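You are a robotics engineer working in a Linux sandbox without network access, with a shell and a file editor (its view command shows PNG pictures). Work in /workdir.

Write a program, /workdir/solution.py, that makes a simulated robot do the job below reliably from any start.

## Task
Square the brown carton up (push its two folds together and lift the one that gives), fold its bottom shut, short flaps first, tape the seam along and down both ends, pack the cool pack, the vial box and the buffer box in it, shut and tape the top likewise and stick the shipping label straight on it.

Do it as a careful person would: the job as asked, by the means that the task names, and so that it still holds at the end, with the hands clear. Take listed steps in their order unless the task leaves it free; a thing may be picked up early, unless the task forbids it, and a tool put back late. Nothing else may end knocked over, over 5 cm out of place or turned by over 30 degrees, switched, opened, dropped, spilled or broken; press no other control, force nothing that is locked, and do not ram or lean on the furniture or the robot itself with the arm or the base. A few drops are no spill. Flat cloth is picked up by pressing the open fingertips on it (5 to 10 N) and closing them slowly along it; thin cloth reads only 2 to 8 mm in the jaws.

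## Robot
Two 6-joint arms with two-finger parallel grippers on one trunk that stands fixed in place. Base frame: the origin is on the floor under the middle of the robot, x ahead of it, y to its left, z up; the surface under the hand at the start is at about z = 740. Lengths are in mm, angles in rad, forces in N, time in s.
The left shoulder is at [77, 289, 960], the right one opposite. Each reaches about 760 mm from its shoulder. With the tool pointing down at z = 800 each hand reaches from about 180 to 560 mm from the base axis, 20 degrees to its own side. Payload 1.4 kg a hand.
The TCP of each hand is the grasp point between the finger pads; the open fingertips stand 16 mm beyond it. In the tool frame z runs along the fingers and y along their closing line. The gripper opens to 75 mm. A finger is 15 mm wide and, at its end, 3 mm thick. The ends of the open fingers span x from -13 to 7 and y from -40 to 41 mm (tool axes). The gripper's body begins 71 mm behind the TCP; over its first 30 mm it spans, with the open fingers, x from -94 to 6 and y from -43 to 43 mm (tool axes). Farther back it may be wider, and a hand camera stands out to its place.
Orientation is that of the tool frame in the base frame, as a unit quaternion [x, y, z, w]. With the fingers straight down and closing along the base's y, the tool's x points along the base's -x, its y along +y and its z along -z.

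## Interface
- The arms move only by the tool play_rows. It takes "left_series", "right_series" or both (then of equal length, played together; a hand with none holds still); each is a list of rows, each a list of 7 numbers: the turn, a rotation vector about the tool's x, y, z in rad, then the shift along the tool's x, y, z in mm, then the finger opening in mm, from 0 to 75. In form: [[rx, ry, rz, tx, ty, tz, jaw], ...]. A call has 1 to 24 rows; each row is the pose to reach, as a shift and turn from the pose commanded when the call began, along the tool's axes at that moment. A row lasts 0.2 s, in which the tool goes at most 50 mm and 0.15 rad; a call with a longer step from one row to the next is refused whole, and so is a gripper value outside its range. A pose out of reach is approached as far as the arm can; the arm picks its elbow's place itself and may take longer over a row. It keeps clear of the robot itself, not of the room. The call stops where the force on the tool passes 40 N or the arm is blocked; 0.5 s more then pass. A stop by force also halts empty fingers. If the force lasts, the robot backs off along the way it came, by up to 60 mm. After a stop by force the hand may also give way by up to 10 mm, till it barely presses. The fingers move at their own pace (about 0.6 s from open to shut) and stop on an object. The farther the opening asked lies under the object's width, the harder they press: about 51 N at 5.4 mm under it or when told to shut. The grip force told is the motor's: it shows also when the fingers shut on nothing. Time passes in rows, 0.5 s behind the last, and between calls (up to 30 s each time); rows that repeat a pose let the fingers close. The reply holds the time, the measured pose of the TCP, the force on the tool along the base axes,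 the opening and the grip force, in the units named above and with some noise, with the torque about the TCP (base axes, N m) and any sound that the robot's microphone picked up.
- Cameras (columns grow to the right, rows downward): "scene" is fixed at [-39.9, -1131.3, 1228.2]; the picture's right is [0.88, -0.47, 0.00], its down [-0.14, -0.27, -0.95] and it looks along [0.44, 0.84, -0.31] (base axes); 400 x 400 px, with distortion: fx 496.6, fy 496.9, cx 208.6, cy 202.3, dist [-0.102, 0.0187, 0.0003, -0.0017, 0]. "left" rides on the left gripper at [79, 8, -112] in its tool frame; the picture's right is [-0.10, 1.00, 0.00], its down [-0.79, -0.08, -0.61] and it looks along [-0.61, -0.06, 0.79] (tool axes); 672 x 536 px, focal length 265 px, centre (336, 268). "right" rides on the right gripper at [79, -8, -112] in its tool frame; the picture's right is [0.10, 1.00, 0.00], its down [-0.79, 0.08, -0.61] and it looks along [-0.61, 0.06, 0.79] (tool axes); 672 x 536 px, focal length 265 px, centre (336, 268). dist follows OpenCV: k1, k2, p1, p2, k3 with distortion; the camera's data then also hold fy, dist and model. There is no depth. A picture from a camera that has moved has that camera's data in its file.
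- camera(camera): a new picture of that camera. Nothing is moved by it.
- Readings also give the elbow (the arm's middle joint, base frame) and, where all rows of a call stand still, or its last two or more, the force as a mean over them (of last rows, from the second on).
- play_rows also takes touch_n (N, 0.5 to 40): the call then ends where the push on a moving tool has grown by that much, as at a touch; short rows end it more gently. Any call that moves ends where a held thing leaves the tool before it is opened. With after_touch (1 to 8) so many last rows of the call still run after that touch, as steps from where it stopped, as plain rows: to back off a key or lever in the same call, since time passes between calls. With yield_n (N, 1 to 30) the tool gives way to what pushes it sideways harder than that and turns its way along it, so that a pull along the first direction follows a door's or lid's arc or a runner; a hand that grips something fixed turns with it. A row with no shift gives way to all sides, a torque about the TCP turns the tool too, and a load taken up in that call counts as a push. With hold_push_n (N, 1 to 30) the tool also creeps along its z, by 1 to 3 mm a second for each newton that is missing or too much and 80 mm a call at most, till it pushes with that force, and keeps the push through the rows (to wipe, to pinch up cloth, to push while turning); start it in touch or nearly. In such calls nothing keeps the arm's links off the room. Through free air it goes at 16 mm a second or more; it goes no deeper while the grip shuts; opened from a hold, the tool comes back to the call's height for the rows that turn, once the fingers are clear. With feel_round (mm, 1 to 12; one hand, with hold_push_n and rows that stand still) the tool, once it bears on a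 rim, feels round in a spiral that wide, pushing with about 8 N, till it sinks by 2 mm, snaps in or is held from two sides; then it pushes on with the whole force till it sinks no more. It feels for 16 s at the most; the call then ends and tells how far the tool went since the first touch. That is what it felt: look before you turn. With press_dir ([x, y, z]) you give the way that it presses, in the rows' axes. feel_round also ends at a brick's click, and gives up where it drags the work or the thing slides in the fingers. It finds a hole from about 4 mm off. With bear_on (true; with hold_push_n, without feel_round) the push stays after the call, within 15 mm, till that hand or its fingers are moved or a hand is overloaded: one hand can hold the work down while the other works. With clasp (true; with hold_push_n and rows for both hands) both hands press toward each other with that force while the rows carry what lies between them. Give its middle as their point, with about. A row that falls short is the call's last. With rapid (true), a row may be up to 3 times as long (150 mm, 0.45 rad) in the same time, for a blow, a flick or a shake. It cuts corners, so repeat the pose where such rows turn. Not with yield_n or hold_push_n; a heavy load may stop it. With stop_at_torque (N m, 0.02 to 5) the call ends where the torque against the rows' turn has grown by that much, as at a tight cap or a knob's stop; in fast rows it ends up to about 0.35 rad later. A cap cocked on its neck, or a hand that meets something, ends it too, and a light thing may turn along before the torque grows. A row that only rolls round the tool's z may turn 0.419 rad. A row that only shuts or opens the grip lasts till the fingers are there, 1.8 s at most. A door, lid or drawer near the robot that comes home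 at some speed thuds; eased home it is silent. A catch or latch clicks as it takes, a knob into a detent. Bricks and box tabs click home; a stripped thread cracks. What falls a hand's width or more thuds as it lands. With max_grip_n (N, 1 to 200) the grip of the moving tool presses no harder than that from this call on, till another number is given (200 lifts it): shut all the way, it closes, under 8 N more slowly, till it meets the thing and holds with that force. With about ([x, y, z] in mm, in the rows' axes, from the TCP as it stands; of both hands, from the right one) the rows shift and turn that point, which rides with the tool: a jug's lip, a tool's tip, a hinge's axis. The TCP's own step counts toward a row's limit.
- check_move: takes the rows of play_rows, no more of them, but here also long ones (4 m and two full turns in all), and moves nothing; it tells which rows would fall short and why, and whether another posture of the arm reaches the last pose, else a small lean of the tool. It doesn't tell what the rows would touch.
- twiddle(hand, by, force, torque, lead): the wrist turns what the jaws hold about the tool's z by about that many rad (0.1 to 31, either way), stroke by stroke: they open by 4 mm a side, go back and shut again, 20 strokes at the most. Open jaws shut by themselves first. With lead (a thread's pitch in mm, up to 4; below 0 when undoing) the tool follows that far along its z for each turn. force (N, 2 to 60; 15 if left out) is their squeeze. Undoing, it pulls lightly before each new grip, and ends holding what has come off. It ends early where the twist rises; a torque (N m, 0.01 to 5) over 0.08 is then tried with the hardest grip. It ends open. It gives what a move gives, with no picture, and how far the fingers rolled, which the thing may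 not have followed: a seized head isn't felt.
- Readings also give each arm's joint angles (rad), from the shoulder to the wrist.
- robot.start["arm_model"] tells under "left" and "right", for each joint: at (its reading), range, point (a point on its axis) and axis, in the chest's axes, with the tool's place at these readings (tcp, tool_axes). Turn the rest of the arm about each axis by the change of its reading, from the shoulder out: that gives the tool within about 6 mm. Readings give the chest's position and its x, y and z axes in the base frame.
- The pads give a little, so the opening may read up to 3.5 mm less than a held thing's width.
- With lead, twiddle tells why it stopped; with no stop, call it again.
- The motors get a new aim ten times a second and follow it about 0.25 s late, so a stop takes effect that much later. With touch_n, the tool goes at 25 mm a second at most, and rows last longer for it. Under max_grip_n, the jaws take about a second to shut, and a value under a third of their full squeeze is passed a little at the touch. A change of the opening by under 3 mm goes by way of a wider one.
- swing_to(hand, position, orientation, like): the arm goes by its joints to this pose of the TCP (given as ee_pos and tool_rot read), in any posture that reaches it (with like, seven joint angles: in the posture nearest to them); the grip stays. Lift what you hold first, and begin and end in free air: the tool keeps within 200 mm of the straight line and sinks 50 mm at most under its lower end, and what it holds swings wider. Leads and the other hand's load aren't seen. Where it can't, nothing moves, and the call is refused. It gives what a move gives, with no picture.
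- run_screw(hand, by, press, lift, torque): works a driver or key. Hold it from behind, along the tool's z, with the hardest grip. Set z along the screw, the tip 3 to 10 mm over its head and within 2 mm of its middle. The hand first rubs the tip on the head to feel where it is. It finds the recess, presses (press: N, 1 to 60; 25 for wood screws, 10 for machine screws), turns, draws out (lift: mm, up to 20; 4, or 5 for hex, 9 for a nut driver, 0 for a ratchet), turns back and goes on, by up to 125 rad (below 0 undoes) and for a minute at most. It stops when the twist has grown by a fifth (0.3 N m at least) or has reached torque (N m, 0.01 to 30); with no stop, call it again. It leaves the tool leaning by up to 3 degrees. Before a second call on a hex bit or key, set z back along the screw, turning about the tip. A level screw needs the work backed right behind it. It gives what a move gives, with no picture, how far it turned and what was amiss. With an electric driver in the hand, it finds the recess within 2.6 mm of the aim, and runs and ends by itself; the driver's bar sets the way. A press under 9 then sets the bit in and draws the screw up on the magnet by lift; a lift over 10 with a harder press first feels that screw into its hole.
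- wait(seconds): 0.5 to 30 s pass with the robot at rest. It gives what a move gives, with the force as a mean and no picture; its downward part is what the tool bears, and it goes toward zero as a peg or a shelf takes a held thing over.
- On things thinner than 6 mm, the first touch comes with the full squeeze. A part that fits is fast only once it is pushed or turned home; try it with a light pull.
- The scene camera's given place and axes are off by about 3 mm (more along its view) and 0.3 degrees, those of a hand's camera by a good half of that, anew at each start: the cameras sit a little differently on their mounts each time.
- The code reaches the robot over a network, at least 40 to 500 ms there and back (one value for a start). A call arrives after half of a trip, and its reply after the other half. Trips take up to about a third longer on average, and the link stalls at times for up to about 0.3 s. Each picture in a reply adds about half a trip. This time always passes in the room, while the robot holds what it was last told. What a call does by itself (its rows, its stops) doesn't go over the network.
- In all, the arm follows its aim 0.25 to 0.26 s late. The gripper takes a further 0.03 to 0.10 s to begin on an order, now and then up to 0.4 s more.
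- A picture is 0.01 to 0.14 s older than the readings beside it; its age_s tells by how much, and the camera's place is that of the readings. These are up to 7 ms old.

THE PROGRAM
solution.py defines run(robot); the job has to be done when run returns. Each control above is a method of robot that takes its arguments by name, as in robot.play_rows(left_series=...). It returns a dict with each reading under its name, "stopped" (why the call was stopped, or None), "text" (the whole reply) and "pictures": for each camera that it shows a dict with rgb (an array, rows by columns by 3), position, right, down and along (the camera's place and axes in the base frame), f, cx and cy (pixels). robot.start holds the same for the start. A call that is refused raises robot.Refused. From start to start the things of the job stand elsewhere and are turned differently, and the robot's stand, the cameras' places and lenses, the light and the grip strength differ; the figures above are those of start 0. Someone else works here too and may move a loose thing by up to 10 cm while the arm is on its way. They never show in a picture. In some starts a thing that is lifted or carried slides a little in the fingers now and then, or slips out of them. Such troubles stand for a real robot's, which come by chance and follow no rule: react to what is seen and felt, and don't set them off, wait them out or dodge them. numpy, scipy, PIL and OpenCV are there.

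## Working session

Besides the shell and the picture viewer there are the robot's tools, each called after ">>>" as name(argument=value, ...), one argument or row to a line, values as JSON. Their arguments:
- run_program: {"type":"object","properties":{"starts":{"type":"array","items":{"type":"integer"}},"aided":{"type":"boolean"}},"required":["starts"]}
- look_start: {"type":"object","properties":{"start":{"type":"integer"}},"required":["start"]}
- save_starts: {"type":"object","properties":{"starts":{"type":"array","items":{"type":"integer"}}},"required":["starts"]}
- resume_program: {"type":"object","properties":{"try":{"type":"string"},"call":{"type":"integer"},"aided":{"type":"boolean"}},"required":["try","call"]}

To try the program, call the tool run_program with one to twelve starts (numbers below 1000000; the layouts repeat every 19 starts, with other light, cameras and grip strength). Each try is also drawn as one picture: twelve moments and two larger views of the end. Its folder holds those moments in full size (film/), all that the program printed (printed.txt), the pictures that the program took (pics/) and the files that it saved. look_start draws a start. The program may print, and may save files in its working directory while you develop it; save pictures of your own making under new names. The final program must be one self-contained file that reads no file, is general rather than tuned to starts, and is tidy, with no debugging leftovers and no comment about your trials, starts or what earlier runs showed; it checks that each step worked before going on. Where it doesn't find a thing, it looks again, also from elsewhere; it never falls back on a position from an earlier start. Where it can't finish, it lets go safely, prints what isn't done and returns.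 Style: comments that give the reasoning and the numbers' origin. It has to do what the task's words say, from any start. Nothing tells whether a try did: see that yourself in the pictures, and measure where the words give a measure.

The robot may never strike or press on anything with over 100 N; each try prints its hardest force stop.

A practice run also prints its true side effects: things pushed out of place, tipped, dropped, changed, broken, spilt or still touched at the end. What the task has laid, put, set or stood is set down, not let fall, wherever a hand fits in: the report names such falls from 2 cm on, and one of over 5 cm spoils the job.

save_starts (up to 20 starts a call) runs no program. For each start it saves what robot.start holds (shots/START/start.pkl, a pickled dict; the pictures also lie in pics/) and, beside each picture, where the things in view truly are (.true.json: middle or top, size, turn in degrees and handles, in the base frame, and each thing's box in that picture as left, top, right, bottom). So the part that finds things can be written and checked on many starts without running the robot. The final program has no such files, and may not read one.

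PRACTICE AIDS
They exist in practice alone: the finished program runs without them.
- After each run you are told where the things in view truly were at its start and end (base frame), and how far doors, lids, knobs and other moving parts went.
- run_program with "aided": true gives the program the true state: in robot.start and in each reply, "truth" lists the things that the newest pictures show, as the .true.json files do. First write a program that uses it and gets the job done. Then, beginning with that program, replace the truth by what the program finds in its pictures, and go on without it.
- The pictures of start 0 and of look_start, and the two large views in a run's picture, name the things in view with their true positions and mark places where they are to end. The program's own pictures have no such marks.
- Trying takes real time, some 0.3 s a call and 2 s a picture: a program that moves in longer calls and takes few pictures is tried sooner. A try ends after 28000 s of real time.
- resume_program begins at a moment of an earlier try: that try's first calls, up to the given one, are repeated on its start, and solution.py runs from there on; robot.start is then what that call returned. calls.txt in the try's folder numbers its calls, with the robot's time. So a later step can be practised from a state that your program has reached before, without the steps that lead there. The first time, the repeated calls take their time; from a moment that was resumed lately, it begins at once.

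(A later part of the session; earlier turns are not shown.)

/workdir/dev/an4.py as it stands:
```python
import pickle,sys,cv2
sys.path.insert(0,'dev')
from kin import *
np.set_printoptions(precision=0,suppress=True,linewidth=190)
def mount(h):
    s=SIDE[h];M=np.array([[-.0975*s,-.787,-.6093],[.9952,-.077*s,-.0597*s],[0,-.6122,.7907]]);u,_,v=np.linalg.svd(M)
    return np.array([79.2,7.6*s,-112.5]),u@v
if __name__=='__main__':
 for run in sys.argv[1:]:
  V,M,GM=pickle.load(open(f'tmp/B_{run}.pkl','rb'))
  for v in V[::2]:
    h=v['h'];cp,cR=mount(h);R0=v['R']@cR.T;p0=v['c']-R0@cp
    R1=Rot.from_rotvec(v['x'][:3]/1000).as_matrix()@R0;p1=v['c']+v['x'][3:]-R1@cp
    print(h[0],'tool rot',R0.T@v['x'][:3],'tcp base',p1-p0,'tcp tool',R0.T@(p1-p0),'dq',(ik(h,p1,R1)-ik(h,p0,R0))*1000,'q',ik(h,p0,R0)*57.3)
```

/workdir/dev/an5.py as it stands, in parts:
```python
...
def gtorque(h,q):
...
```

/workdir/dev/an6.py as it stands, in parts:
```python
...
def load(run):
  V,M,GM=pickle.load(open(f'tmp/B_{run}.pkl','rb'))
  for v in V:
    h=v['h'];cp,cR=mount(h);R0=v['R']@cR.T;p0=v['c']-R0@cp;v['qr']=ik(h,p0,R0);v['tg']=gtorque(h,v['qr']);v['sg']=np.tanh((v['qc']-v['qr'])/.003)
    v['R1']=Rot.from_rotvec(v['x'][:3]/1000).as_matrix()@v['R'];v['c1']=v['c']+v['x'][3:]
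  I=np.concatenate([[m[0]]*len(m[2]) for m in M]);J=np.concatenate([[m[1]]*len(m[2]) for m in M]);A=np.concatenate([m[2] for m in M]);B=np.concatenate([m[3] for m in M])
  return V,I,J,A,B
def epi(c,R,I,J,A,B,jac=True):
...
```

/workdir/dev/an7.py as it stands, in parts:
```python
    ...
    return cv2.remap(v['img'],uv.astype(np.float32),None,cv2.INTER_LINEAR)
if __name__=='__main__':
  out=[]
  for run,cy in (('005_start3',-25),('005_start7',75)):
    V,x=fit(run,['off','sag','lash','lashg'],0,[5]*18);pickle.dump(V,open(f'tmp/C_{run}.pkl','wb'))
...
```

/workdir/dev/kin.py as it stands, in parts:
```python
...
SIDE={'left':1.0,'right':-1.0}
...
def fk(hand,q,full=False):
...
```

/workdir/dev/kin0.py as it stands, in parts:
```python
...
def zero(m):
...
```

View /workdir/tmp/m.png

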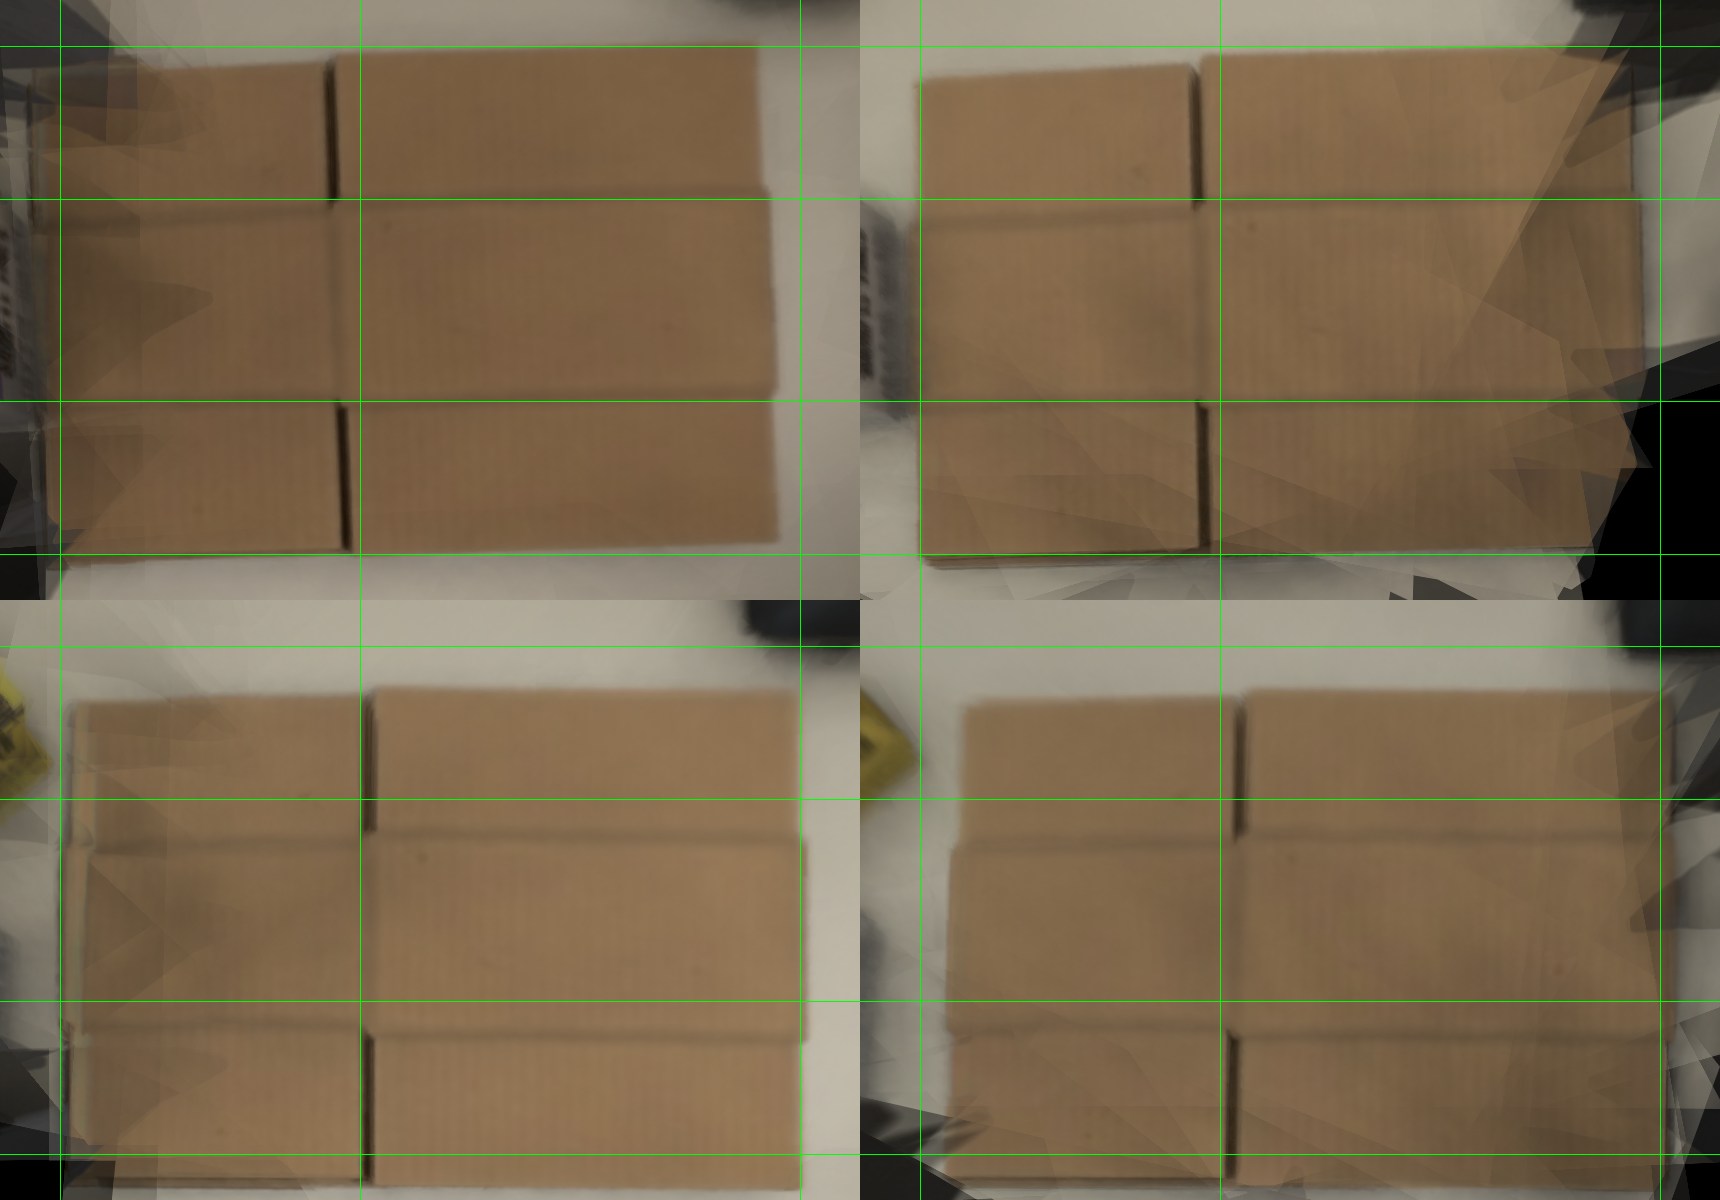

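```bash
cd /workdir; cat > dev/an8.py <<'EOF'
from an6 import *
from scipy.ndimage import map_coordinates,gaussian_filter
import an7
def edges(cy):
    # segments of the top layer with their outward direction
    E=[]
    for s in (1,-1):
        E.append(([415+s*126.5,cy-45,752.5],[415+s*126.5,cy-252,752.5],[s,0,0]))
        E.append(([415+s*122.7,cy-35,752],[415+s*122.7,cy+102,747.3],[s,0,0]))
        E.append(([415+s*55,cy-257,752.5],[415+s*122,cy-257,752.5],[0,-1,0]))
        E.append(([415+s*55,cy+107,747],[415+s*118,cy+107,747],[0,1,0]))
    P=[];N=[]
    for a,b,n in E:
        a,b=np.array(a),np.array(b);k=int(np.linalg.norm(b-a)/8)
        P+=list(np.linspace(a,b,k));N+=[n]*k
    return np.array(P),np.array(N,float)
def pj(c,R,X,f): P=(X-c)@R; return P[:,:2]/np.maximum(P[:,2:],1)*f+[335.5,267.5]
def measure(v,c,R,P,N,rng,GM):
    T=np.cross(N,[0,0,1]);u=pj(c,R,P,v['f']);t=pj(c,R,P+T,v['f'])-u;n=np.c_[t[:,1],-t[:,0]];n/=np.linalg.norm(n,axis=1,keepdims=True)+1e-9
    n*=np.sign(((pj(c,R,P+N,v['f'])-u)*n).sum(1))[:,None]
    ok=(u[:,0]>10)&(u[:,0]<660)&(u[:,1]>10)&(u[:,1]<525)&(((c-P)*N).sum(1)<0)
    ok[ok]&=~GM[v['h']][u[ok,1].astype(int),u[ok,0].astype(int)]
    s=np.arange(-rng,rng+.1,.5);S=u[:,None]+n[:,None]*s[:,None]
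    f=map_coordinates(v['F'],[S[...,1],S[...,0]],order=1);g=-np.gradient(f,axis=1);k=g[:,1:-1].argmax(1)+1;i=np.arange(len(k))
    a,b,d=g[i,k-1],g[i,k],g[i,k+1];o=s[k]+.5*.5*(a-d)/np.minimum(a-2*b+d,-1e-9)
    ok&=b>1.2
    return P[ok],n[ok],(u+n*o[:,None])[ok]
def m2(v,x,mode):
    h=v['h'];q=v['qr'];cp,cR=mount(h)
    d=(x[12:18]+x[18:24]*v['tg']+x[24:30]*v['sg']+x[30:36]*np.tanh(v['tg']/.1))/1000
    p,R=fk(h,q+d)
    R=fk(h,q+d+x[36:42]/1000)[1]
    c=p+R@(cp+x[3:6]);Rc=R@Rot.from_rotvec(x[:3]/1000).as_matrix()@cR
    b=np.array([60,SIDE[h]*300,920]);Q=Rot.from_rotvec(x[6:9]/1000).as_matrix()
    return b+Q@(c-b)+x[9:12],Q@Rc
if __name__=='__main__':
 for run,cy in (('005_start3',-25),('005_start7',75)):
  V,I,J,A,B=load(run);GM=pickle.load(open(f'tmp/B_{run}.pkl','rb'))[2]
  c=np.array([v['c1'] for v in V]);R=np.array([v['R1'] for v in V])
  r,da,db,X=epi(c,R,I,J,A,B,False);ok=(abs(r)<1.2)&(da>120)&(db>120)&(da<4000);I,J,A,B=I[ok],J[ok],A[ok],B[ok]
  for v in V: im=v['img'].astype(float);v['F']=gaussian_filter(100*np.log((im[...,2]+8)/(im[...,0]+8)),.8)
  P,N=edges(cy)
  def edge_sys(c,R,Ms,sc):
    H=np.zeros((6*len(V),)*2);g=np.zeros(6*len(V));rs=[]
    for i,(v,(p,n,u)) in enumerate(zip(V,Ms)):
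        f=lambda c,R:((pj(c,R,p,v['f'])-u)*n).sum(1);r=f(c[i],R[i]);rs.append(r)
        D=np.array([f(c[i],Rot.from_rotvec(e/1e4).as_matrix()@R[i])-r for e in np.eye(3)]+[f(c[i]+e*.1,R[i])-r for e in np.eye(3)]).T*10
        w=1/(1+(r/sc)**2)/2;H[6*i:6*i+6,6*i:6*i+6]=D.T@(D*w[:,None]);g[6*i:6*i+6]=D.T@(w*r)
    return H,g,np.concatenate(rs)
  for rng,sc in ((14,5),(10,3),(6,2),(4,1),(3,1),(3,.7)):
    Ms=[measure(v,c[i],R[i],P,N,rng,GM) for i,v in enumerate(V)]
    H,g,re=edge_sys(c,R,Ms,sc);r,D=epi(c,R,I,J,A,B);w=1/(1+(r/.7)**2)/10
    dx=-np.linalg.solve(H+(D.T@D.multiply(w[:,None])).toarray()+np.eye(len(g))*1e-3,g+D.T@(w*r)).reshape(-1,6)
    c=c+dx[:,3:];R=Rot.from_rotvec(dx[:,:3]/1000).as_matrix()@R
  print(run,'free',len(re),np.median(abs(re)).round(2),np.median(abs(r)).round(3))
  for h in SIDE:
    cp,cR=mount(h);E=[]
    for v,a,b in zip(V,c,R):
        v['c3'],v['R3']=a,b
        if v['h']==h: E.append(a-b@cR.T@cp-fk(h,v['qr'])[0])
    print(h,'true tcp - read: mean',np.mean(E,0),'sd',np.std(E,0))
  pickle.dump(V,open(f'tmp/D_{run}.pkl','wb'))
  z=.01
  for name,pr in dict(plain=[3]*3+[1.5]*3+[z]*6+[50]*6+[5]*18+[z]*6,basemove=[3]*3+[1.5]*3+[z]*3+[20]*3+[50]*6+[5]*18+[z]*6,base6=[3]*3+[1.5]*3+[30]*3+[20]*3+[50]*6+[5]*18+[z]*6,tool=[3]*3+[30]*3+[z]*6+[50]*6+[5]*18+[z]*6,turnonly=[3]*3+[1.5]*3+[z]*6+[10]*6+[5]*18+[50]*6,all=[3]*3+[30]*3+[30]*3+[20]*3+[50]*6+[5]*18+[50]*6).items():
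    n=42;x=np.zeros((2,n));pr=np.tile(pr,2)
    for it,sc in enumerate([30,10,3,2,1,1,1,1]):
        cR=[m2(v,x[int(v['h']=='left')],0) for v in V];c=np.array([a[0] for a in cR]);R=np.array([a[1] for a in cR])
        if it in(0,2):
          G=np.zeros((len(V),6,2,n))
          for i,v in enumerate(V):
            a=int(v['h']=='left')
            for k in range(n):
                y=x[a].copy();y[k]+=.01;c2,R2=m2(v,y,0);W=R2@R[i].T;G[i,:,a,k]=np.r_[W[2,1]*1000,W[0,2]*1000,W[1,0]*1000,c2-c[i]]*100
          G=G.reshape(len(V)*6,-1)
        r,D=epi(c,R,I,J,A,B);w=1/(1+(r/sc)**2)/10;He,ge,re=edge_sys(c,R,Ms,sc)
        H=G.T@((D.T@D.multiply(w[:,None])).toarray()+He)@G+np.diag(1/pr**2);g=G.T@(D.T@(w*r)+ge)+x.ravel()/pr**2
        x-=np.linalg.solve(H,g).reshape(2,n)
    print(name,'rms %.3f med %.3f edge %.2f'%(np.sqrt((r**2).mean()),np.median(abs(r)),np.median(abs(re))))
    if name in('basemove','all'): print(x.reshape(2,-1,6).transpose(1,0,2).reshape(-1,12))
EOF
time timeout 400 python3 dev/an8.py
```

```text
005_start3 free 2942 0.13 0.162
left true tcp - read: mean [ 3.   8.2 -6.8] sd [1.5 4.2 3.2]
right true tcp - read: mean [-3.1  1.2  3.9] sd [1.6 2.7 2.2]
plain rms 0.536 med 0.310 edge 0.39
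basemove rms 0.414 med 0.242 edge 0.30
[[ -0.4  -1.4   0.2   1.2  -0.5  -0.1  -1.4  -0.2  -0.7   0.5   1.3   1.4]
 [ -0.   -0.   -0.   -6.5  -2.4   4.4  -0.   -0.    0.   12.7   2.6  -2.1]
 [ -6.7  -5.1   7.2 -40.6 -15.8  10.7  -3.5 -11.2   3.3  43.6 -18.4  35.9]
 [ -0.    0.6   0.    1.2   3.3  -0.2   0.    1.2  -0.1   2.3  -5.6   0.1]
 [ -1.8  -0.3  -0.5  -1.4  -1.   -0.4  -2.9  -1.1  -0.3  -0.4  -0.8  -0.3]
 [ -0.   -0.1   0.1   1.8   1.4  -2.4   0.   -0.1   0.    0.9   2.8   0.6]
 [  0.    0.    0.    0.    0.    0.    0.   -0.   -0.   -0.    0.    0. ]]
base6 rms 0.399 med 0.227 edge 0.23
tool rms 0.534 med 0.308 edge 0.39
turnonly rms 0.517 med 0.290 edge 0.39
all rms 0.393 med 0.219 edge 0.21
[[ -0.7  -0.6   0.    0.8  -0.8  -0.6  -1.2   0.1  -0.1   0.2   0.8   2.4]
 [ -2.7 -10.4  -2.2  -8.2  -1.3   0.5  -9.4 -16.4   1.   11.4   3.2  -3. ]
 [ -6.1  -9.2  11.1 -47.  -20.4  10.   -2.8  11.2  -3.   47.4 -20.1  20.8]
 [ -0.    0.8  -0.1   2.4   4.8   0.3   0.    0.7   0.3   2.5   8.6   0.6]
 [ -1.8  -0.3  -0.6  -1.3  -1.   -0.8  -2.7  -0.8  -0.4  -0.4  -0.7  -0.9]
 [ -0.   -0.1   0.1   2.    1.5   2.9   0.    0.1  -0.    2.2   2.    5.5]
 [  3.2   2.8   2.8   2.8   4.8   3.7   2.7  -2.8  -2.8  -2.8   0.8  18.7]]
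005_start7 free 2948 0.12 0.146
left true tcp - read: mean [ 1.6  6.3 -3.6] sd [2.1 3.7 3.6]
right true tcp - read: mean [ 5.5 -7.8 -7.8] sd [3.3 4.8 3.2]
plain rms 0.608 med 0.382 edge 0.49
basemove rms 0.413 med 0.237 edge 0.29
[[  2.2  -0.5  -0.3   0.4   0.7   2.2   1.6  -1.    0.2   2.9  -0.3  -0.3]
 [ -0.   -0.    0.   17.6   3.7   1.4   0.   -0.    0.   12.8   1.8  -0.1]
 [  2.4  -3.3  -2.5  69.   35.6   9.7  -2.7  -3.    0.5  41.  -10.2  11.2]
 [  0.    1.3   0.6   5.8   3.2   0.3   0.    1.   -0.5   4.3  -6.3   0.4]
 [ -2.3  -0.9   0.9   0.9  -0.5  -0.5  -3.7  -0.7  -0.2  -1.1  -1.4  -0.6]
 [  0.   -0.   -0.    0.8   0.7   3.2   0.   -0.    0.    1.5   2.7   4. ]
 [  0.   -0.   -0.   -0.    0.   -0.   -0.   -0.   -0.   -0.    0.   -0. ]]
base6 rms 0.397 med 0.218 edge 0.23
tool rms 0.607 med 0.383 edge 0.49
turnonly rms 0.573 med 0.359 edge 0.43
all rms 0.395 med 0.215 edge 0.22
[[  2.1   0.8  -0.   -0.4   0.2   2.    2.1  -0.5  -0.    2.4  -0.3   0.1]
 [ -0.  -10.7   1.   17.    3.   -0.8  -1.8 -16.6  -0.2  11.7   2.3  -2.6]
 [  2.7   3.1  -3.1  72.7  26.6  14.    0.5   4.7   2.5  38.4 -10.9   8.9]
 [  0.    1.1   0.6   5.1   3.8   0.5  -0.    0.9  -0.4   6.    2.6   0.3]
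 [ -2.3  -0.9   0.7   0.6  -0.5  -0.6  -3.6  -0.6   0.2  -0.3  -1.4  -0.7]
 [  0.    0.   -0.    0.7   1.4   4.7  -0.    0.    0.    1.9   2.6   3.2]
 [  2.6  -2.1  -2.1  -2.1  10.4  -1.5  -2.6  -0.5  -0.5  -0.5  -0.8   5. ]]
real	0m32.271s
user	0m40.036s
sys	0m1.699s
```

```bash
cd /workdir; mkdir -p src; cat > src/a_motion.py <<'EOF'
import itertools

import cv2
import numpy as np
from scipy import ndimage, sparse
from scipy.spatial.transform import Rotation

# ------------------------------------------------------------------ geometry

TABLE = 740.0
X, Y, Z = np.eye(3)
SIDE = {'left': 1.0, 'right': -1.0}
OTHER = {'left': 'right', 'right': 'left'}


class Failed(Exception):
    """A step did not work and cannot be mended where it stands."""


def vec(*values):
    return np.array(values, float)


def unit(v):
    v = np.asarray(v, float)
    return v / (np.linalg.norm(v, axis=-1, keepdims=True) + 1e-12)


def rx(a):
    c, s = np.cos(a), np.sin(a)
    return np.array([[1, 0, 0], [0, c, -s], [0, s, c]])


def ry(a):
    c, s = np.cos(a), np.sin(a)
    return np.array([[c, 0, s], [0, 1, 0], [-s, 0, c]])


def rz(a):
    c, s = np.cos(a), np.sin(a)
    return np.array([[c, -s, 0], [s, c, 0], [0, 0, 1]])


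def rot(v):
    return cv2.Rodrigues(np.asarray(v, float))[0]


def rotvec(R):
    return Rotation.from_matrix(R).as_rotvec()


def wrap(a, period=2 * np.pi):
    return (a + period / 2) % period - period / 2


rad, deg = np.radians, np.degrees


class Pose:
    """A rigid frame: origin p, axes in the columns of R."""

    def __init__(self, p=(0, 0, 0), R=np.eye(3)):
        self.p, self.R = np.array(p, float), np.array(R, float)

    def __matmul__(self, other):
        if isinstance(other, Pose):
            return Pose(self.p + self.R @ other.p, self.R @ other.R)
        return self.p + np.asarray(other, float) @ self.R.T

    def __add__(self, shift):
        return Pose(self.p + shift, self.R)

    def inv(self):
        return Pose(-self.R.T @ self.p, self.R.T)

    def turned(self, turn, about):
        Q = rot(turn)
        return Pose(about + Q @ (self.p - about), Q @ self.R)

    def toward(self, other, t):
        return Pose(self.p + t * (other.p - self.p), rot(t * rotvec(other.R @ self.R.T)) @ self.R)

    def gap(self, other):
        return np.linalg.norm(self.p - other.p), np.linalg.norm(rotvec(other.R @ self.R.T))

    @property
    def yaw(self):
        return np.arctan2(self.R[1, 0], self.R[0, 0])


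def axes(z, x):
    """Tool axes with the fingers along z and the camera's side as near to x as can be."""
    z = unit(z)
    y = unit(np.cross(z, x))
    return np.column_stack([np.cross(y, z), y, z])


DOWN = axes(-Z, -X)

# ---------------------------------------------------------------- kinematics
# Link lengths and joint ranges are those of robot.start["arm_model"] with all joints turned
# back to zero. Its third joint is fixed and left out here.

Q_LOW = vec(-2.583, -1.535, 0.035, -1.535, 0.035, -2.059)
Q_HIGH = vec(3.019, 2.059, 3.054, 1.535, 3.106, 2.059)
WRIST_TO_TCP = vec(44, 0, 166.3)


def arm_base(hand):
    return vec(60, 300 * SIDE[hand], 960)


def chain(hand, q):
    """Shoulder, elbow, wrist pitch joint and wrist centre, and the pose of the TCP."""
    s = SIDE[hand]
    R = rz(-s * q[0])
    points = [arm_base(hand) + 20 * R[:, 0]]
    for angle, link in zip(q[1:4], ((0, 0, 264), (-60, 0, 245), (0, 0, 74))):
        R = R @ ry(angle)
        points.append(points[-1] + R @ link)
    R = R @ rx(-s * q[4]) @ ry(q[5]) @ rx(s * np.pi / 2)
    return points, Pose(points[-1] + R @ WRIST_TO_TCP, R)


def forward(hand, q):
    return chain(hand, q)[1]


def inverse(hand, pose):
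    """Joint angles in the elbow-up posture, or None where the pose is too far away."""
    s = SIDE[hand]
    w = pose.p - pose.R @ WRIST_TO_TCP - arm_base(hand)
    yaw = np.arctan2(w[1], w[0])
    M = rz(-yaw) @ pose.R @ rx(-s * np.pi / 2)
    pitch = np.arctan2(-s * M[0, 1], -s * M[2, 1])
    x, z = np.hypot(w[0], w[1]) - 20 - 74 * np.sin(pitch), w[2] - 74 * np.cos(pitch)
    upper, fore = 264.0, np.hypot(60, 245)
    c = (x * x + z * z - upper ** 2 - fore ** 2) / (2 * upper * fore)
    if abs(c) > 1:
        return None
    bend = np.arccos(c)
    shoulder = np.arctan2(x, z) - np.arctan2(fore * np.sin(bend), upper + fore * c)
    elbow = bend + np.arctan2(60, 245)
    return vec(-s * yaw, shoulder, elbow, wrap(pitch - shoulder - elbow),
               np.arccos(np.clip(M[1, 1], -1, 1)), np.arctan2(-s * M[1, 0], s * M[1, 2]))


def joint_room(q):
    """How far (rad) the posture is from a joint's limit or from the stretched elbow."""
    if q is None:
        return -1.0
    return min((q - Q_LOW).min(), (Q_HIGH - q).min(), (q[2] - 0.24) / 2)


def jacobian(hand, q):
    """TCP shift (m) and turn (rad) for each joint's rad."""
    s = SIDE[hand]
    points, tcp = chain(hand, q)
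    plane = rz(-s * q[0])
    joint_axes = [-s * Z] + [plane[:, 1]] * 3 + [-s * (plane @ ry(q[1:4].sum()))[:, 0], -s * tcp.R[:, 2]]
    origins = [arm_base(hand)] + points + [points[3]]
    a = np.array(joint_axes)
    return np.vstack([np.cross(a, (tcp.p - np.array(origins)) / 1000).T, a.T])


def load_torque(hand, q, point, force):
    """Joint torques (N m) that a force (N) at a point makes."""
    J = jacobian(hand, q)
    return J[:3].T @ force + J[3:].T @ np.cross((point - forward(hand, q).p) / 1000, force)


def gravity_torque(hand, q):
    """Rough joint torques from the arm's own weight; the calibration fits their scale."""
    points, tcp = chain(hand, q)
    J = jacobian(hand, q)
    torque = np.zeros(6)
    for kg, place, joints in ((1.2, (points[0] + points[1]) / 2, 2), (1.0, (points[1] + points[2]) / 2, 3),
                              (0.45, points[3], 4), (0.4, points[3] + 30 * tcp.R[:, 2], 5),
                              (0.7, tcp @ (-40, 0, -85), 6)):
        force = -9.81 * kg * Z
        torque[:joints] += (J[:3].T @ force + J[3:].T @ np.cross((place - tcp.p) / 1000, force))[:joints]
    return torque


# Where a hand camera sits in its tool frame (the task's figures, to one more digit).
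def camera_mount(hand):
    s = SIDE[hand]
    u, _, v = np.linalg.svd([[-0.0975 * s, -0.787, -0.6093], [0.9952, -0.077 * s, -0.0597 * s],
                             [0, -0.6122, 0.7907]])
    return Pose((79.2, 7.6 * s, -112.5), u @ v)


MOUNT = {hand: camera_mount(hand) for hand in SIDE}


class ArmErrors:
    """How the true arm differs from its readings, in mm and mrad: the turn and shift of the
    camera on its mount and of the arm's foot, and for each joint an offset, a sag for each
    N m of weight, and a play toward the last motion and toward the weight."""

    def __init__(self, hand):
        self.hand, self.x = hand, np.zeros(36)

    def foot(self):
        return (Pose() + self.x[9:12]).turned(self.x[6:9] / 1000, arm_base(self.hand) + self.x[9:12])

    def slack(self, weight, lean):
        offset, sag, play, droop = self.x[12:].reshape(4, 6)
        return (offset + sag * weight + play * lean + droop * np.tanh(weight / 0.1)) / 1000

    def tool(self, q, lean=0.0, weight=None):
        weight = gravity_torque(self.hand, q) if weight is None else weight
        return self.foot() @ forward(self.hand, q + self.slack(weight, lean))

    def mount(self):
        nominal = MOUNT[self.hand]
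        return Pose(nominal.p + self.x[3:6], rot(self.x[:3] / 1000) @ nominal.R)

    def joints(self, pose):
        """The readings at which the tool truly has this pose."""
        q = inverse(self.hand, self.foot().inv() @ pose)
        return None if q is None else q - self.slack(gravity_torque(self.hand, q), 0.0)


# -------------------------------------------------------------------- motion

# Each joint comes to rest this far (rad) short of its aim, from friction.
FRICTION = vec(4.0, 12.0, 12.0, 8.0, 7.5, 6.5) / 1000
OPEN = 75.0


class Arm:
    def __init__(self, hand, reply):
        self.hand, self.errors = hand, ArmErrors(hand)
        self.read(reply)
        self.aim = self.q.copy()        # joints of the commanded pose
        self.goal = self.q.copy()       # joints that the arm is meant to have
        self.lean = np.zeros(6)         # -1..1: the side on which each joint's friction is taken up
        self.bias = np.zeros(6)         # extra aim that makes up for loads
        self.jaw = self.width

    def read(self, reply):
        get = lambda name: np.array(reply[f'{self.hand}_{name}'], float)
        self.q = np.delete(get('joint angles'), 2)
        self.force, self.torque = get('ft_force'), get('ft_torque')
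        if f'{self.hand}_mean force' in reply:
            self.force = get('mean force')
        self.width, self.grip = float(get('width')), float(get('grip_force'))

    @property
    def pose(self):
        return self.errors.tool(self.q, self.lean)

    @property
    def meant(self):
        return self.errors.tool(self.goal)

    def room(self, pose):
        return joint_room(self.errors.joints(pose))

    def line(self, poses, step=30.0, turn=0.11):
        """Joint rows that take the tool straight from pose to pose."""
        rows, last = [], self.meant
        for pose in poses:
            far, angle = last.gap(pose)
            n = max(1, int(np.ceil(max(far / step, angle / turn) - 1e-6)))
            for t in np.arange(1, n + 1) / n:
                q = self.errors.joints(last.toward(pose, t))
                if joint_room(q) < 0:
                    raise Failed(f'the {self.hand} arm does not reach {np.round(pose.p)}')
                rows.append(q)
            last = pose
        return rows

    def arc(self, pose):
        """Joint rows that take the tool to a pose by turning all joints evenly."""
        q = self.errors.joints(pose)
        if joint_room(q) < 0:
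            raise Failed(f'the {self.hand} arm does not reach {np.round(pose.p)}')
        n = max(1, int(np.ceil(np.abs(q - self.goal).max() / 0.1)))
        return list(np.linspace(self.goal, q, n + 1)[1:])


class Body:
    """Both arms, moved in true coordinates."""

    def __init__(self, robot):
        self.robot = robot
        self.arms = {hand: Arm(hand, robot.start) for hand in SIDE}
        self.left, self.right = self.arms['left'], self.arms['right']
        self.reply = robot.start

    def take(self, reply):
        self.reply = reply
        for arm in self.arms.values():
            arm.read(reply)
        return reply

    def anchor(self, arm):
        """The commanded pose is not among the readings, so command the present one anew."""
        pose = forward(arm.hand, arm.q)
        self.take(self.robot.swing_to(
            hand=arm.hand, position=pose.p.tolist(), like=np.insert(arm.q, 2, 0).tolist(),
            orientation=Rotation.from_matrix(pose.R).as_quat().tolist()))
        arm.aim = inverse(arm.hand, pose)
        arm.goal, arm.lean, arm.bias = arm.aim.copy(), np.zeros(6), np.zeros(6)

    def play(self, paths, jaws=None, biases=None, **options):
        """Plays joint rows ({arm: rows}) together. jaws gives an arm's opening and biases its
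        load allowance, as one value or one for each row. Returns why it stopped, or None."""
        count = max(len(rows) for rows in paths.values())

        def per_row(values, dims):
            values = np.array(values, float)
            values = values[None] if values.ndim < dims else values
            at = np.linspace(0, len(values) - 1, count) if len(values) > 1 else np.zeros(count)
            low = np.floor(at).astype(int)
            part = (at - low).reshape((-1,) + (1,) * (dims - 1))
            return values[low] * (1 - part) + values[np.minimum(low + 1, len(values) - 1)] * part

        plans = {}
        for arm, rows in paths.items():
            goals = per_row(rows, 2)
            jaw = per_row((jaws or {}).get(arm, arm.jaw), 1)
            bias = per_row((biases or {}).get(arm, arm.bias), 2)
            lean, last, plan = arm.lean, arm.goal, [np.r_[arm.aim, arm.goal, arm.lean, arm.bias, arm.jaw]]
            for goal, extra, opening in zip(goals, bias, jaw):
                lean = np.clip(lean + (goal - last) / 0.002, -1, 1)
                aim = np.clip(goal + FRICTION * lean + extra, Q_LOW + 0.002, Q_HIGH - 0.002)
                plan.append(np.r_[aim, goal, lean, extra, opening])
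                last = goal
            plans[arm] = np.array(plan)

        # Split any row that would pass the limits of 50 mm and 0.15 rad.
        steps = {arm: [] for arm in plans}
        for i in range(count):
            gaps = [forward(arm.hand, plan[i, :6]).gap(forward(arm.hand, plan[i + 1, :6]))
                    for arm, plan in plans.items()]
            n = int(np.max(np.array(gaps) / (46, 0.138))) + 1
            for arm, plan in plans.items():
                part = np.linspace(plan[i], plan[i + 1], n + 1)[1:]
                part[:, 24] = plan[i + 1, 24]
                steps[arm] += list(part)

        total = len(next(iter(steps.values())))
        for part in np.array_split(np.arange(total), -(-total // 24)):
            series = {}
            for arm in plans:
                start = forward(arm.hand, arm.aim).inv()
                rows = [(start @ forward(arm.hand, steps[arm][i][:6]), steps[arm][i][24]) for i in part]
                series[arm.hand + '_series'] = [[*map(float, rotvec(pose.R)), *map(float, pose.p), float(jaw)]
                                                for pose, jaw in rows]
            reply = self.take(self.robot.play_rows(**series, **options))
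            for arm in plans:
                last = steps[arm][part[-1]]
                arm.aim, arm.goal, arm.lean, arm.bias = last[:24].reshape(4, 6).copy()
                arm.jaw = last[24]
            if reply['stopped']:
                for arm in plans:
                    self.anchor(arm)
                return reply['stopped']
        return None

    def move(self, arm, *poses, step=30.0, turn=0.11, jaw=None, **options):
        jaws = None if jaw is None else {arm: jaw}
        return self.play({arm: arm.line(poses, step, turn)}, jaws, **options)

    def swing(self, arm, pose, jaw=None):
        return self.play({arm: arm.arc(pose)}, None if jaw is None else {arm: jaw})

    def fingers(self, arm, jaw, rows=3, **options):
        return self.play({arm: [arm.goal] * rows}, {arm: jaw}, **options)

    def settle(self, *arms, within=1.2, tries=3):
        """In free air: take up what friction and load have left of the way to the goal."""
        for _ in range(tries):
            off = [arm for arm in arms if max(arm.pose.gap(arm.meant) / vec(within, within / 120)) > 1]
            if not off:
                return
            for arm in off:
                miss = arm.goal - arm.q
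                lean = np.where(np.abs(miss) > 0.0015, np.sign(miss), arm.lean)
                arm.bias = arm.bias + np.where(lean * arm.lean > 0.5, miss, 0.5 * miss)
                arm.lean = lean
            self.play({arm: [arm.goal] * 2 for arm in off})
EOF
cat > dev/devlib.py <<'EOF'
import pickle, os, time
np.set_printoptions(precision=1,suppress=True,linewidth=170)
class Spy:
    """logs calls"""
    def __init__(s,robot): s.r=robot; s.start=robot.start; s.Refused=robot.Refused; s.log=[]; s.n=0; s.truth={}; s.note(robot.start,'start',{})
    def note(s,r,name,k):
        for t in r.get('truth') or []: s.truth[t['name']]=t
        d=dict(r); d['pictures']={c:{a:b for a,b in p.items() if a!='rgb'} for c,p in r.get('pictures',{}).items()}; d['call']=(name,k); s.log.append(d)
    def __getattr__(s,name):
        def f(**k):
            r=getattr(s.r,name)(**k); s.n+=1; s.note(r,name,k); return r
        return f
SHOTS=[]
def snap(b,cam,tag=''):
    r=b.robot.camera(camera=cam); p=r['pictures'][cam]
    v=dict(cam=cam,rgb=p['rgb'],f=p['f'],tag=tag,truth=r.get('truth'),raw={a:x for a,x in p.items() if a!='rgb'},tools={h:(a.pose.p,a.pose.R,a.width) for h,a in b.arms.items()})
    P=Pose(p['position'],np.array([p['right'],p['down'],p['along']]).T)
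    if cam!='scene':
        a=b.arms[cam]; u,_,w=np.linalg.svd(P.R); P.R=u@w
        q=inverse(cam,P@MOUNT[cam].inv()); v['q']=q; v['lean']=a.lean.copy(); P=a.errors.tool(q,a.lean)@a.errors.mount()
    v['c'],v['R']=P.p,P.R; SHOTS.append(v); return v
def carton_truth(b):
    T=b.robot.truth; o=[]
    for k in ('left wall','back wall','right wall'):
        if 'brown carton '+k in T: o.append('%s %d'%(k[0],T['brown carton '+k]['now']))
    for e in ('bottom','top'):
        o.append(e+' '+' '.join('%s%d'%(k[0],T[f'brown carton {k} {e} flap']['now']) for k in ('left','right','front','back') if f'brown carton {k} {e} flap' in T))
    for k in ('brown carton','brown carton inside'):
        if k in T: t=T[k]; o.append('%s %s y%d t%s'%(k[6:],t.get('centre',t.get('top')),t['yaw'],t.get('tilt')))
    return ' | '.join(o)
def show(b,*arms,tag=''):
    for a in arms:
        print(f"#{b.robot.n} {tag} {a.hand[0]} at",a.pose.p,'off',a.pose.p-a.meant.p,'turn',deg(rotvec(a.pose.R@a.meant.R.T)),'F',a.force,'w %.1f g %.0f'%(a.width,a.grip),b.reply['stopped'] or '',*[f'{k}:{v}' for k,v in b.reply.items() if 'sound' in k or 'hear' in k])
def begin(robot,cal='3',anchor=True):
    b=Body(Spy(robot))
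    x=pickle.load(open(f'/workdir/tmp/cal_{cal}.pkl','rb'))
    for h in SIDE: b.arms[h].errors.x=x[h].copy()
    if anchor:
        for a in b.arms.values(): b.anchor(a)
    return b
def finish(b):
    pickle.dump(b.robot.log,open('log.pkl','wb')); pickle.dump(SHOTS,open('shots.pkl','wb'))
EOF
cat > dev/mk.sh <<'EOF'
#!/bin/bash
# mk.sh experiment.py : library + dev helpers + experiment -> solution.py
cd /workdir; cat src/[a-y]_*.py dev/devlib.py $1 > solution.py; python3 -m py_compile solution.py
EOF
chmod +x dev/mk.sh
python3 - <<'EOF'
s=open('/workdir/dev/an8.py').read()
s=s.replace("for name,pr in dict(","for name,pr in list(dict(").replace("[5]*18+[50]*6).items():","[5]*18+[50]*6).items())[2:3]:")
s=s.replace("    if name in('basemove','all'):","    pickle.dump({'right':x[0,:36],'left':x[1,:36]},open(f'tmp/cal_{run[-1]}.pkl','wb'))\n    if 1:")
open('/workdir/dev/an9.py','w').write(s)
EOF
python3 dev/an9.py
cat > tmp/t.py <<'EOF'
import sys; sys.path.insert(0,'dev'); import kin,an5
q=vec(.3,.4,1.5,.9,1.2,.5)
for h in SIDE:
    print(inverse(h,forward(h,q))-q, np.abs(gravity_torque(h,q)-an5.gtorque(h,q)).max())
    J=jacobian(h,q);P=forward(h,q)
    for j in range(6):
        d=np.eye(6)[j]*1e-6;Q=forward(h,q+d);assert np.allclose(J[:,j],np.r_[(Q.p-P.p)*1e3,rotvec(Q.R@P.R.T)*1e6],atol=1e-4),j
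EOF
cat src/a_motion.py tmp/t.py | python3 -
```

```text
005_start3 free 2942 0.13 0.162
left true tcp - read: mean [ 3.   8.2 -6.8] sd [1.5 4.2 3.2]
right true tcp - read: mean [-3.1  1.2  3.9] sd [1.6 2.7 2.2]
base6 rms 0.399 med 0.227 edge 0.23
[[ -0.4  -0.2   0.4   0.6  -0.8  -0.7  -1.4  -0.3  -0.8   0.4   1.4   2.3]
 [ -4.   -9.4  -1.4  -7.5  -1.7   1.1  -9.7 -16.8   0.6  11.8   4.   -5. ]
 [ -3.9  -4.2   5.8 -38.3 -16.7  13.2  -1.5   3.3   2.6  41.8 -19.9  37.7]
 [ -0.    0.6   0.1   0.9   4.7   0.2   0.    1.   -0.1   3.8   8.4   0.6]
 [ -1.8  -0.1  -0.4  -1.3  -1.1  -0.8  -2.8  -1.   -0.4  -0.4  -0.8  -0.9]
 [ -0.   -0.    0.1   1.8   1.4   2.1   0.    0.    0.    1.4   1.7   6.4]
 [  0.    0.    0.    0.    0.    0.    0.   -0.   -0.   -0.    0.    0. ]]
005_start7 free 2948 0.12 0.146
left true tcp - read: mean [ 1.6  6.3 -3.6] sd [2.1 3.7 3.6]
right true tcp - read: mean [ 5.5 -7.8 -7.8] sd [3.3 4.8 3.2]
base6 rms 0.397 med 0.218 edge 0.23
[[  2.1   0.4  -0.1  -0.    0.4   1.7   2.   -0.6  -0.    2.4   0.    0.4]
 [ -1.2 -12.    1.4  16.5   3.   -1.8  -1.7 -17.1   0.3  11.1   2.   -2.7]
 [  3.7  -1.3  -0.7  67.3  34.3  12.1  -0.9   4.7   0.7  38.1 -12.   14.7]
 [  0.    1.2   0.6   5.4   4.5   0.7  -0.    1.   -0.3   6.2   2.2   0.3]
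 [ -2.3  -1.1   0.6   0.9  -0.5  -0.6  -3.6  -0.6   0.3  -0.3  -1.5  -0.7]
 [  0.   -0.   -0.    0.7   0.8   6.6  -0.    0.    0.    2.    2.8   3.2]
 [  0.   -0.   -0.   -0.    0.   -0.   -0.   -0.   -0.   -0.    0.    0. ]]
[-0.  0. -0.  0.  0. -0.] 8.881784197001252e-16
[-0.  0. -0.  0.  0. -0.] 8.881784197001252e-16
```

```bash
cd /workdir; cat > dev/e1.py <<'EOF'
def run(robot):
    b=begin(robot,'7');L,R=b.left,b.right
    try:
        b.swing(L,Pose((330,250,930),DOWN),jaw=0); show(b,L)
        # stiffness
        for RR,p in ((DOWN,(330,-240,780)),(axes((0,1,-1),-X),(340,-230,780))):
            tip=lambda z:Pose(vec(p[0],p[1],TABLE+z)-16*RR[:,2],RR)
            b.swing(R,tip(100),jaw=0); show(b,R); b.move(R,tip(12),step=15); show(b,R)
            for z in (4,0,-4,-8,-14,-20):
                b.play({R:R.line([tip(z)],3)+[R.errors.joints(tip(z))]*2}); show(b,R,tag=str(z)); print('    aim-q',(R.aim-R.q)*1000,R.torque*100)
                if b.reply['stopped']: break
            b.move(R,tip(100))
        # square up
        RL=axes((0,-np.sin(rad(50)),-np.cos(rad(50))),-X); RR=axes((0,np.sin(rad(50)),-np.cos(rad(50))),-X)
        lt=lambda y,z:Pose(vec(415,y,TABLE+z)-RL@(-3,0,16),RL)
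        up=np.sign(RR[2,1])
        rt=lambda y,z:Pose(vec(415,y,TABLE+z)-RR@(-3,-up*15,16),RR)
        b.swing(L,lt(195,100)); b.swing(R,rt(-200,100),jaw=30)
        b.move(L,lt(192,15),step=15); b.settle(L); b.move(L,lt(192,0),step=4); show(b,L)
        b.move(R,rt(-200,15),step=15); b.settle(R); b.move(R,rt(-200,1),step=4); show(b,R)
        snap(b,'right'); snap(b,'left')
        b.move(R,rt(-172,1),step=4); show(b,R,L); print(carton_truth(b))
        arc=lambda t:rt(-30-143*np.cos(rad(t))-3*np.sin(rad(t)),2+143*np.sin(rad(t)))
        last=0
        for t in (15,45,90):
            b.move(R,*[arc(a) for a in np.arange(last+3,t+1,3)]); last=t; show(b,R,L,tag=str(t)); snap(b,'scene'); print(carton_truth(b))
        b.move(R,*[arc(a) for a in np.arange(87,9,-3)]); snap(b,'scene'); print('released',carton_truth(b))
    except Failed as e: print(e)
    finish(b)
EOF
dev/mk.sh dev/e1.py
```

```text
(no output)
```

>>> run_program(
  starts=[7],
  aided=true,
)

```text
start 7: the program ran to its end; ended at 72 s after 43 calls; force stops 0; side effects: sh vials is still touched; picture: runs/006_start7/film.png
truly, at the start (base frame, mm): brown carton middle [415.0, 75.0, 742.0], turned -90.0 degrees; cool pack middle [554.0, 380.0, 752.0], turned 157.0 degrees; brown carton inside top [370.0, 75.0, 818.0], turned -90.0 degrees; vial box middle [370.0, 260.0, 760.0], turned -2.0 degrees; buffer box middle [502.0, 255.0, 758.0], turned -47.0 degrees; shipping label middle [600.0, -225.0, 815.0], turned -90.0 degrees; brown carton back bottom flap middle [326.0, -75.0, 751.0], turned to 0.0 degrees (shut 90.0, open 0.0); brown carton left bottom flap middle [330.0, 110.0, 748.0], turned to 0.0 degrees (shut 90.0, open 0.0); brown carton back wall middle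 [415.0, -75.0, 751.0], turned to 178.0 degrees (shut 90.0, open 0.0); brown carton front bottom flap middle [326.0, 75.0, 742.0], turned to 0.0 degrees (shut 90.0, open 0.0); brown carton left wall middle [415.0, 110.0, 748.0], turned to 2.0 degrees (shut 90.0, open 0.0); brown carton back top flap middle [504.0, -75.0, 751.0], turned to 0.0 degrees (shut 90.0, open 0.0); brown carton left top flap middle [500.0, 110.0, 748.0], turned to 0.0 degrees (shut 90.0, open 0.0); brown carton front top flap middle [504.0, 75.0, 742.0], turned to 0.0 degrees (shut 90.0, open 0.0); red tape gun middle [439.0, -351.0, 769.0], turned 10.0 degrees; label feeder middle [626.0, -225.0, 777.0], turned -90.0 degrees
truly, at the end (base frame, mm): brown carton middle [427.0, 118.0, 742.0], turned -91.0 degrees; cool pack middle [554.0, 380.0, 752.0], turned 157.0 degrees; brown carton inside top [382.0, 119.0, 819.0], turned -91.0 degrees; vial box middle [377.0, 257.0, 760.0], turned -1.0 degrees; buffer box middle [504.0, 271.0, 758.0], turned -36.0 degrees; shipping label middle [600.0, -225.0, 815.0], turned -90.0 degrees; brown carton left wall middle [427.0, 154.0, 748.0], turned to 2.0 degrees (shut 90.0, open 0.0); brown carton left bottom flap middle [342.0, 155.0, 748.0], turned to 0.1 degrees (shut 90.0, open 0.0); brown carton left top flap middle [512.0, 152.0, 748.0], turned to 0.1 degrees (shut 90.0, open 0.0); brown carton front bottom flap middle [338.0, 120.0, 742.0], turned to -0.0 degrees (shut 90.0, open 0.0); brown carton right wall middle [423.0, -67.0, 744.0], turned to 2.0 degrees (shut 90.0, open 0.0); brown carton right bottom flap middle [338.0, -65.0, 744.0], turned to 0.1 degrees (shut 90.0, open 0.0); brown carton back wall middle [424.0, -31.0, 751.0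], turned to 178.0 degrees (shut 90.0, open 0.0); brown carton right top flap middle [508.0, -68.0, 744.0], turned to 0.1 degrees (shut 90.0, open 0.0); brown carton back bottom flap middle [335.0, -30.0, 751.0], turned to 0.3 degrees (shut 90.0, open 0.0); brown carton back top flap middle [513.0, -33.0, 751.0], turned to 0.3 degrees (shut 90.0, open 0.0)
truly, parts that move: brown carton back bottom flap turns from 90 (shut) to 0 (open) degrees: 0 at the start, 0 to 0.3 on the way, 0.3 at the end; brown carton left bottom flap turns from 90 (shut) to 0 (open) degrees: 0 at the start, 0 to 0.1 on the way, 0.1 at the end; brown carton back wall turns from 90 (shut) to 0 (open) degrees: 178 at the start, 178 to 178 on the way, 178 at the end; brown carton front bottom flap turns from 90 (shut) to 0 (open) degrees: 0 at the start, 0 to 0 on the way, -0 at the end; brown carton left wall turns from 90 (shut) to 0 (open) degrees: 2 at the start, 2 to 2 on the way, 2 at the end; brown carton back top flap turns from 90 (shut) to 0 (open) degrees: 0 at the start, 0 to 0.3 on the way, 0.3 at the end; brown carton left top flap turns from 90 (shut) to 0 (open) degrees: 0 at the start, 0 to 0.1 on the way, 0.1 at the end; brown carton front top flap turns from 90 (shut) to 0 (open) degrees: 0 at the start, 0 to 0 on the way, -0 at the end
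 r at [ 353.8 -236.1  768.3] off [14.   5.2 21. ] turn [ 3.8 -4.6  0.6] F [-5.2  1.6 15.7] w 0.0 g 44 
    aim-q [  0.8  58.8   6.9 -32.4  70.8  33. ] [-107. -116.  -34.]
#18 -8 r at [ 357.9 -236.6  766.2] off [18.1  4.7 22.9] turn [ 3.7 -5.7  0.9] F [-6.6  1.8 15.8] w 0.0 g 44 
    aim-q [ -0.3  65.4   7.2 -30.5  72.8  39.9] [-114. -127.  -37.]
#19 -14 r at [ 363.  -236.9  764.2] off [23.2  4.4 26.9] turn [ 3.9 -6.8  1. ] F [-5.5  0.3 18.4] w 0.0 g 44 
    aim-q [ -0.3  76.9  13.7 -31.4  79.9  41.9] [-127. -135.  -45.]
#20 -20 r at [ 369.4 -236.3  762. ] off [29.6  5.  30.6] turn [ 4.6 -8.6  1.2] F [-6.5  0.8 19.9] w 0.0 g 44 
    aim-q [ -0.3  85.6  19.5 -24.   96.9  50.9] [-143. -144.  -38.]
#28  l at [412.8 200.8 770.4] off [ 0.9 -3.4 20.1] turn [-2.1  1.2  0.7] F [-5.7  0.  15.5] w 0.0 g 43 
#31  r at [ 418.  -201.5  771.8] off [6.2 1.1 9. ] turn [ 0.8 -1.4  0.1] F [-4.8  1.8  7.2] w 30.2 g 0 
#34  r at [ 411.8 -175.8  764.1] off [ 0.1 -1.2  1.3] turn [ 0.8  0.3 -0.6] F [ 1.1 -1.  -0.5] w 30.2 g 0 
#34  l at [414.9 199.8 770.8] off [ 3.  -4.5 20.5] turn [-2.7  0.8  0.8] F [-5.9  0.  16.3] w 0.0 g 43 
l 2 | b 178 | r 2 | bottom l0 r0 f0 b0 | top l0 r0 f0 b0 | carton [416.0, 84.0, 742.0] y-90 t0 | carton inside [371.0, 84.0, 818.0] y-90 tNone
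#35 15 r at [ 408.7 -172.1  797.7] off [-2.9 -0.6 -3.1] turn [ 0.5  0.8 -0.1] F [ 3.1 -1.6 -2.7] w 30.2 g 0 
#35 15 l at [415.6 199.8 770.5] off [ 3.7 -4.4 20.2] turn [-2.7  0.6  0.8] F [-5.6 -0.1 16.1] w 0.0 g 44 
l 2 | b 178 | r 2 | bottom l0 r0 f0 b0 | top l0 r0 f0 b0 | carton [415.0, 88.0, 751.0] y-90 t5 | carton inside [370.0, 95.0, 828.0] y-90 tNone
#37 45 r at [ 412.8 -138.3  862.3] off [ 1.  -2.5 -2.5] turn [-0.1  0.4 -0.3] F [-3.  -0.5 -2.5] w 30.2 g 0 
#37 45 l at [416.8 199.8 770.7] off [ 4.9 -4.4 20.4] turn [-2.7  0.3  0.8] F [-4.8  0.6 15.8] w 0.0 g 44 
l 2 | b 178 | r 2 | bottom l0 r0 f0 b0 | top l0 r0 f0 b0 | carton [420.0, 112.0, 770.0] y-91 t15 | carton inside [375.0, 133.0, 844.0] y-91 tNone
#39 90 r at [416.4 -47.5 899.1] off [  4.5 -11.8  -7.6] turn [-2.4 -0.4 -1.4] F [-4.9 -3.7 -1.2] w 30.3 g 1 
#39 90 l at [418.1 202.9 776.3] off [ 6.2 -1.4 26. ] turn [-5.   0.8  2.2] F [-4.2  5.1 17.3] w 0.0 g 44 
l 2 | b 178 | r 2 | bottom l0 r0 f0 b0 | top l0 r0 f0 b0 | carton [427.0, 131.0, 793.0] y-91 t28 | carton inside [382.0, 167.0, 861.0] y-91 tNone
released l 2 | b 178 | r 2 | bottom l0 r0 f0 b0 | top l0 r0 f0 b0 | carton [427.0, 118.0, 742.0] y-91 t0 | carton inside [382.0, 119.0, 819.0] y-91 tNone
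```

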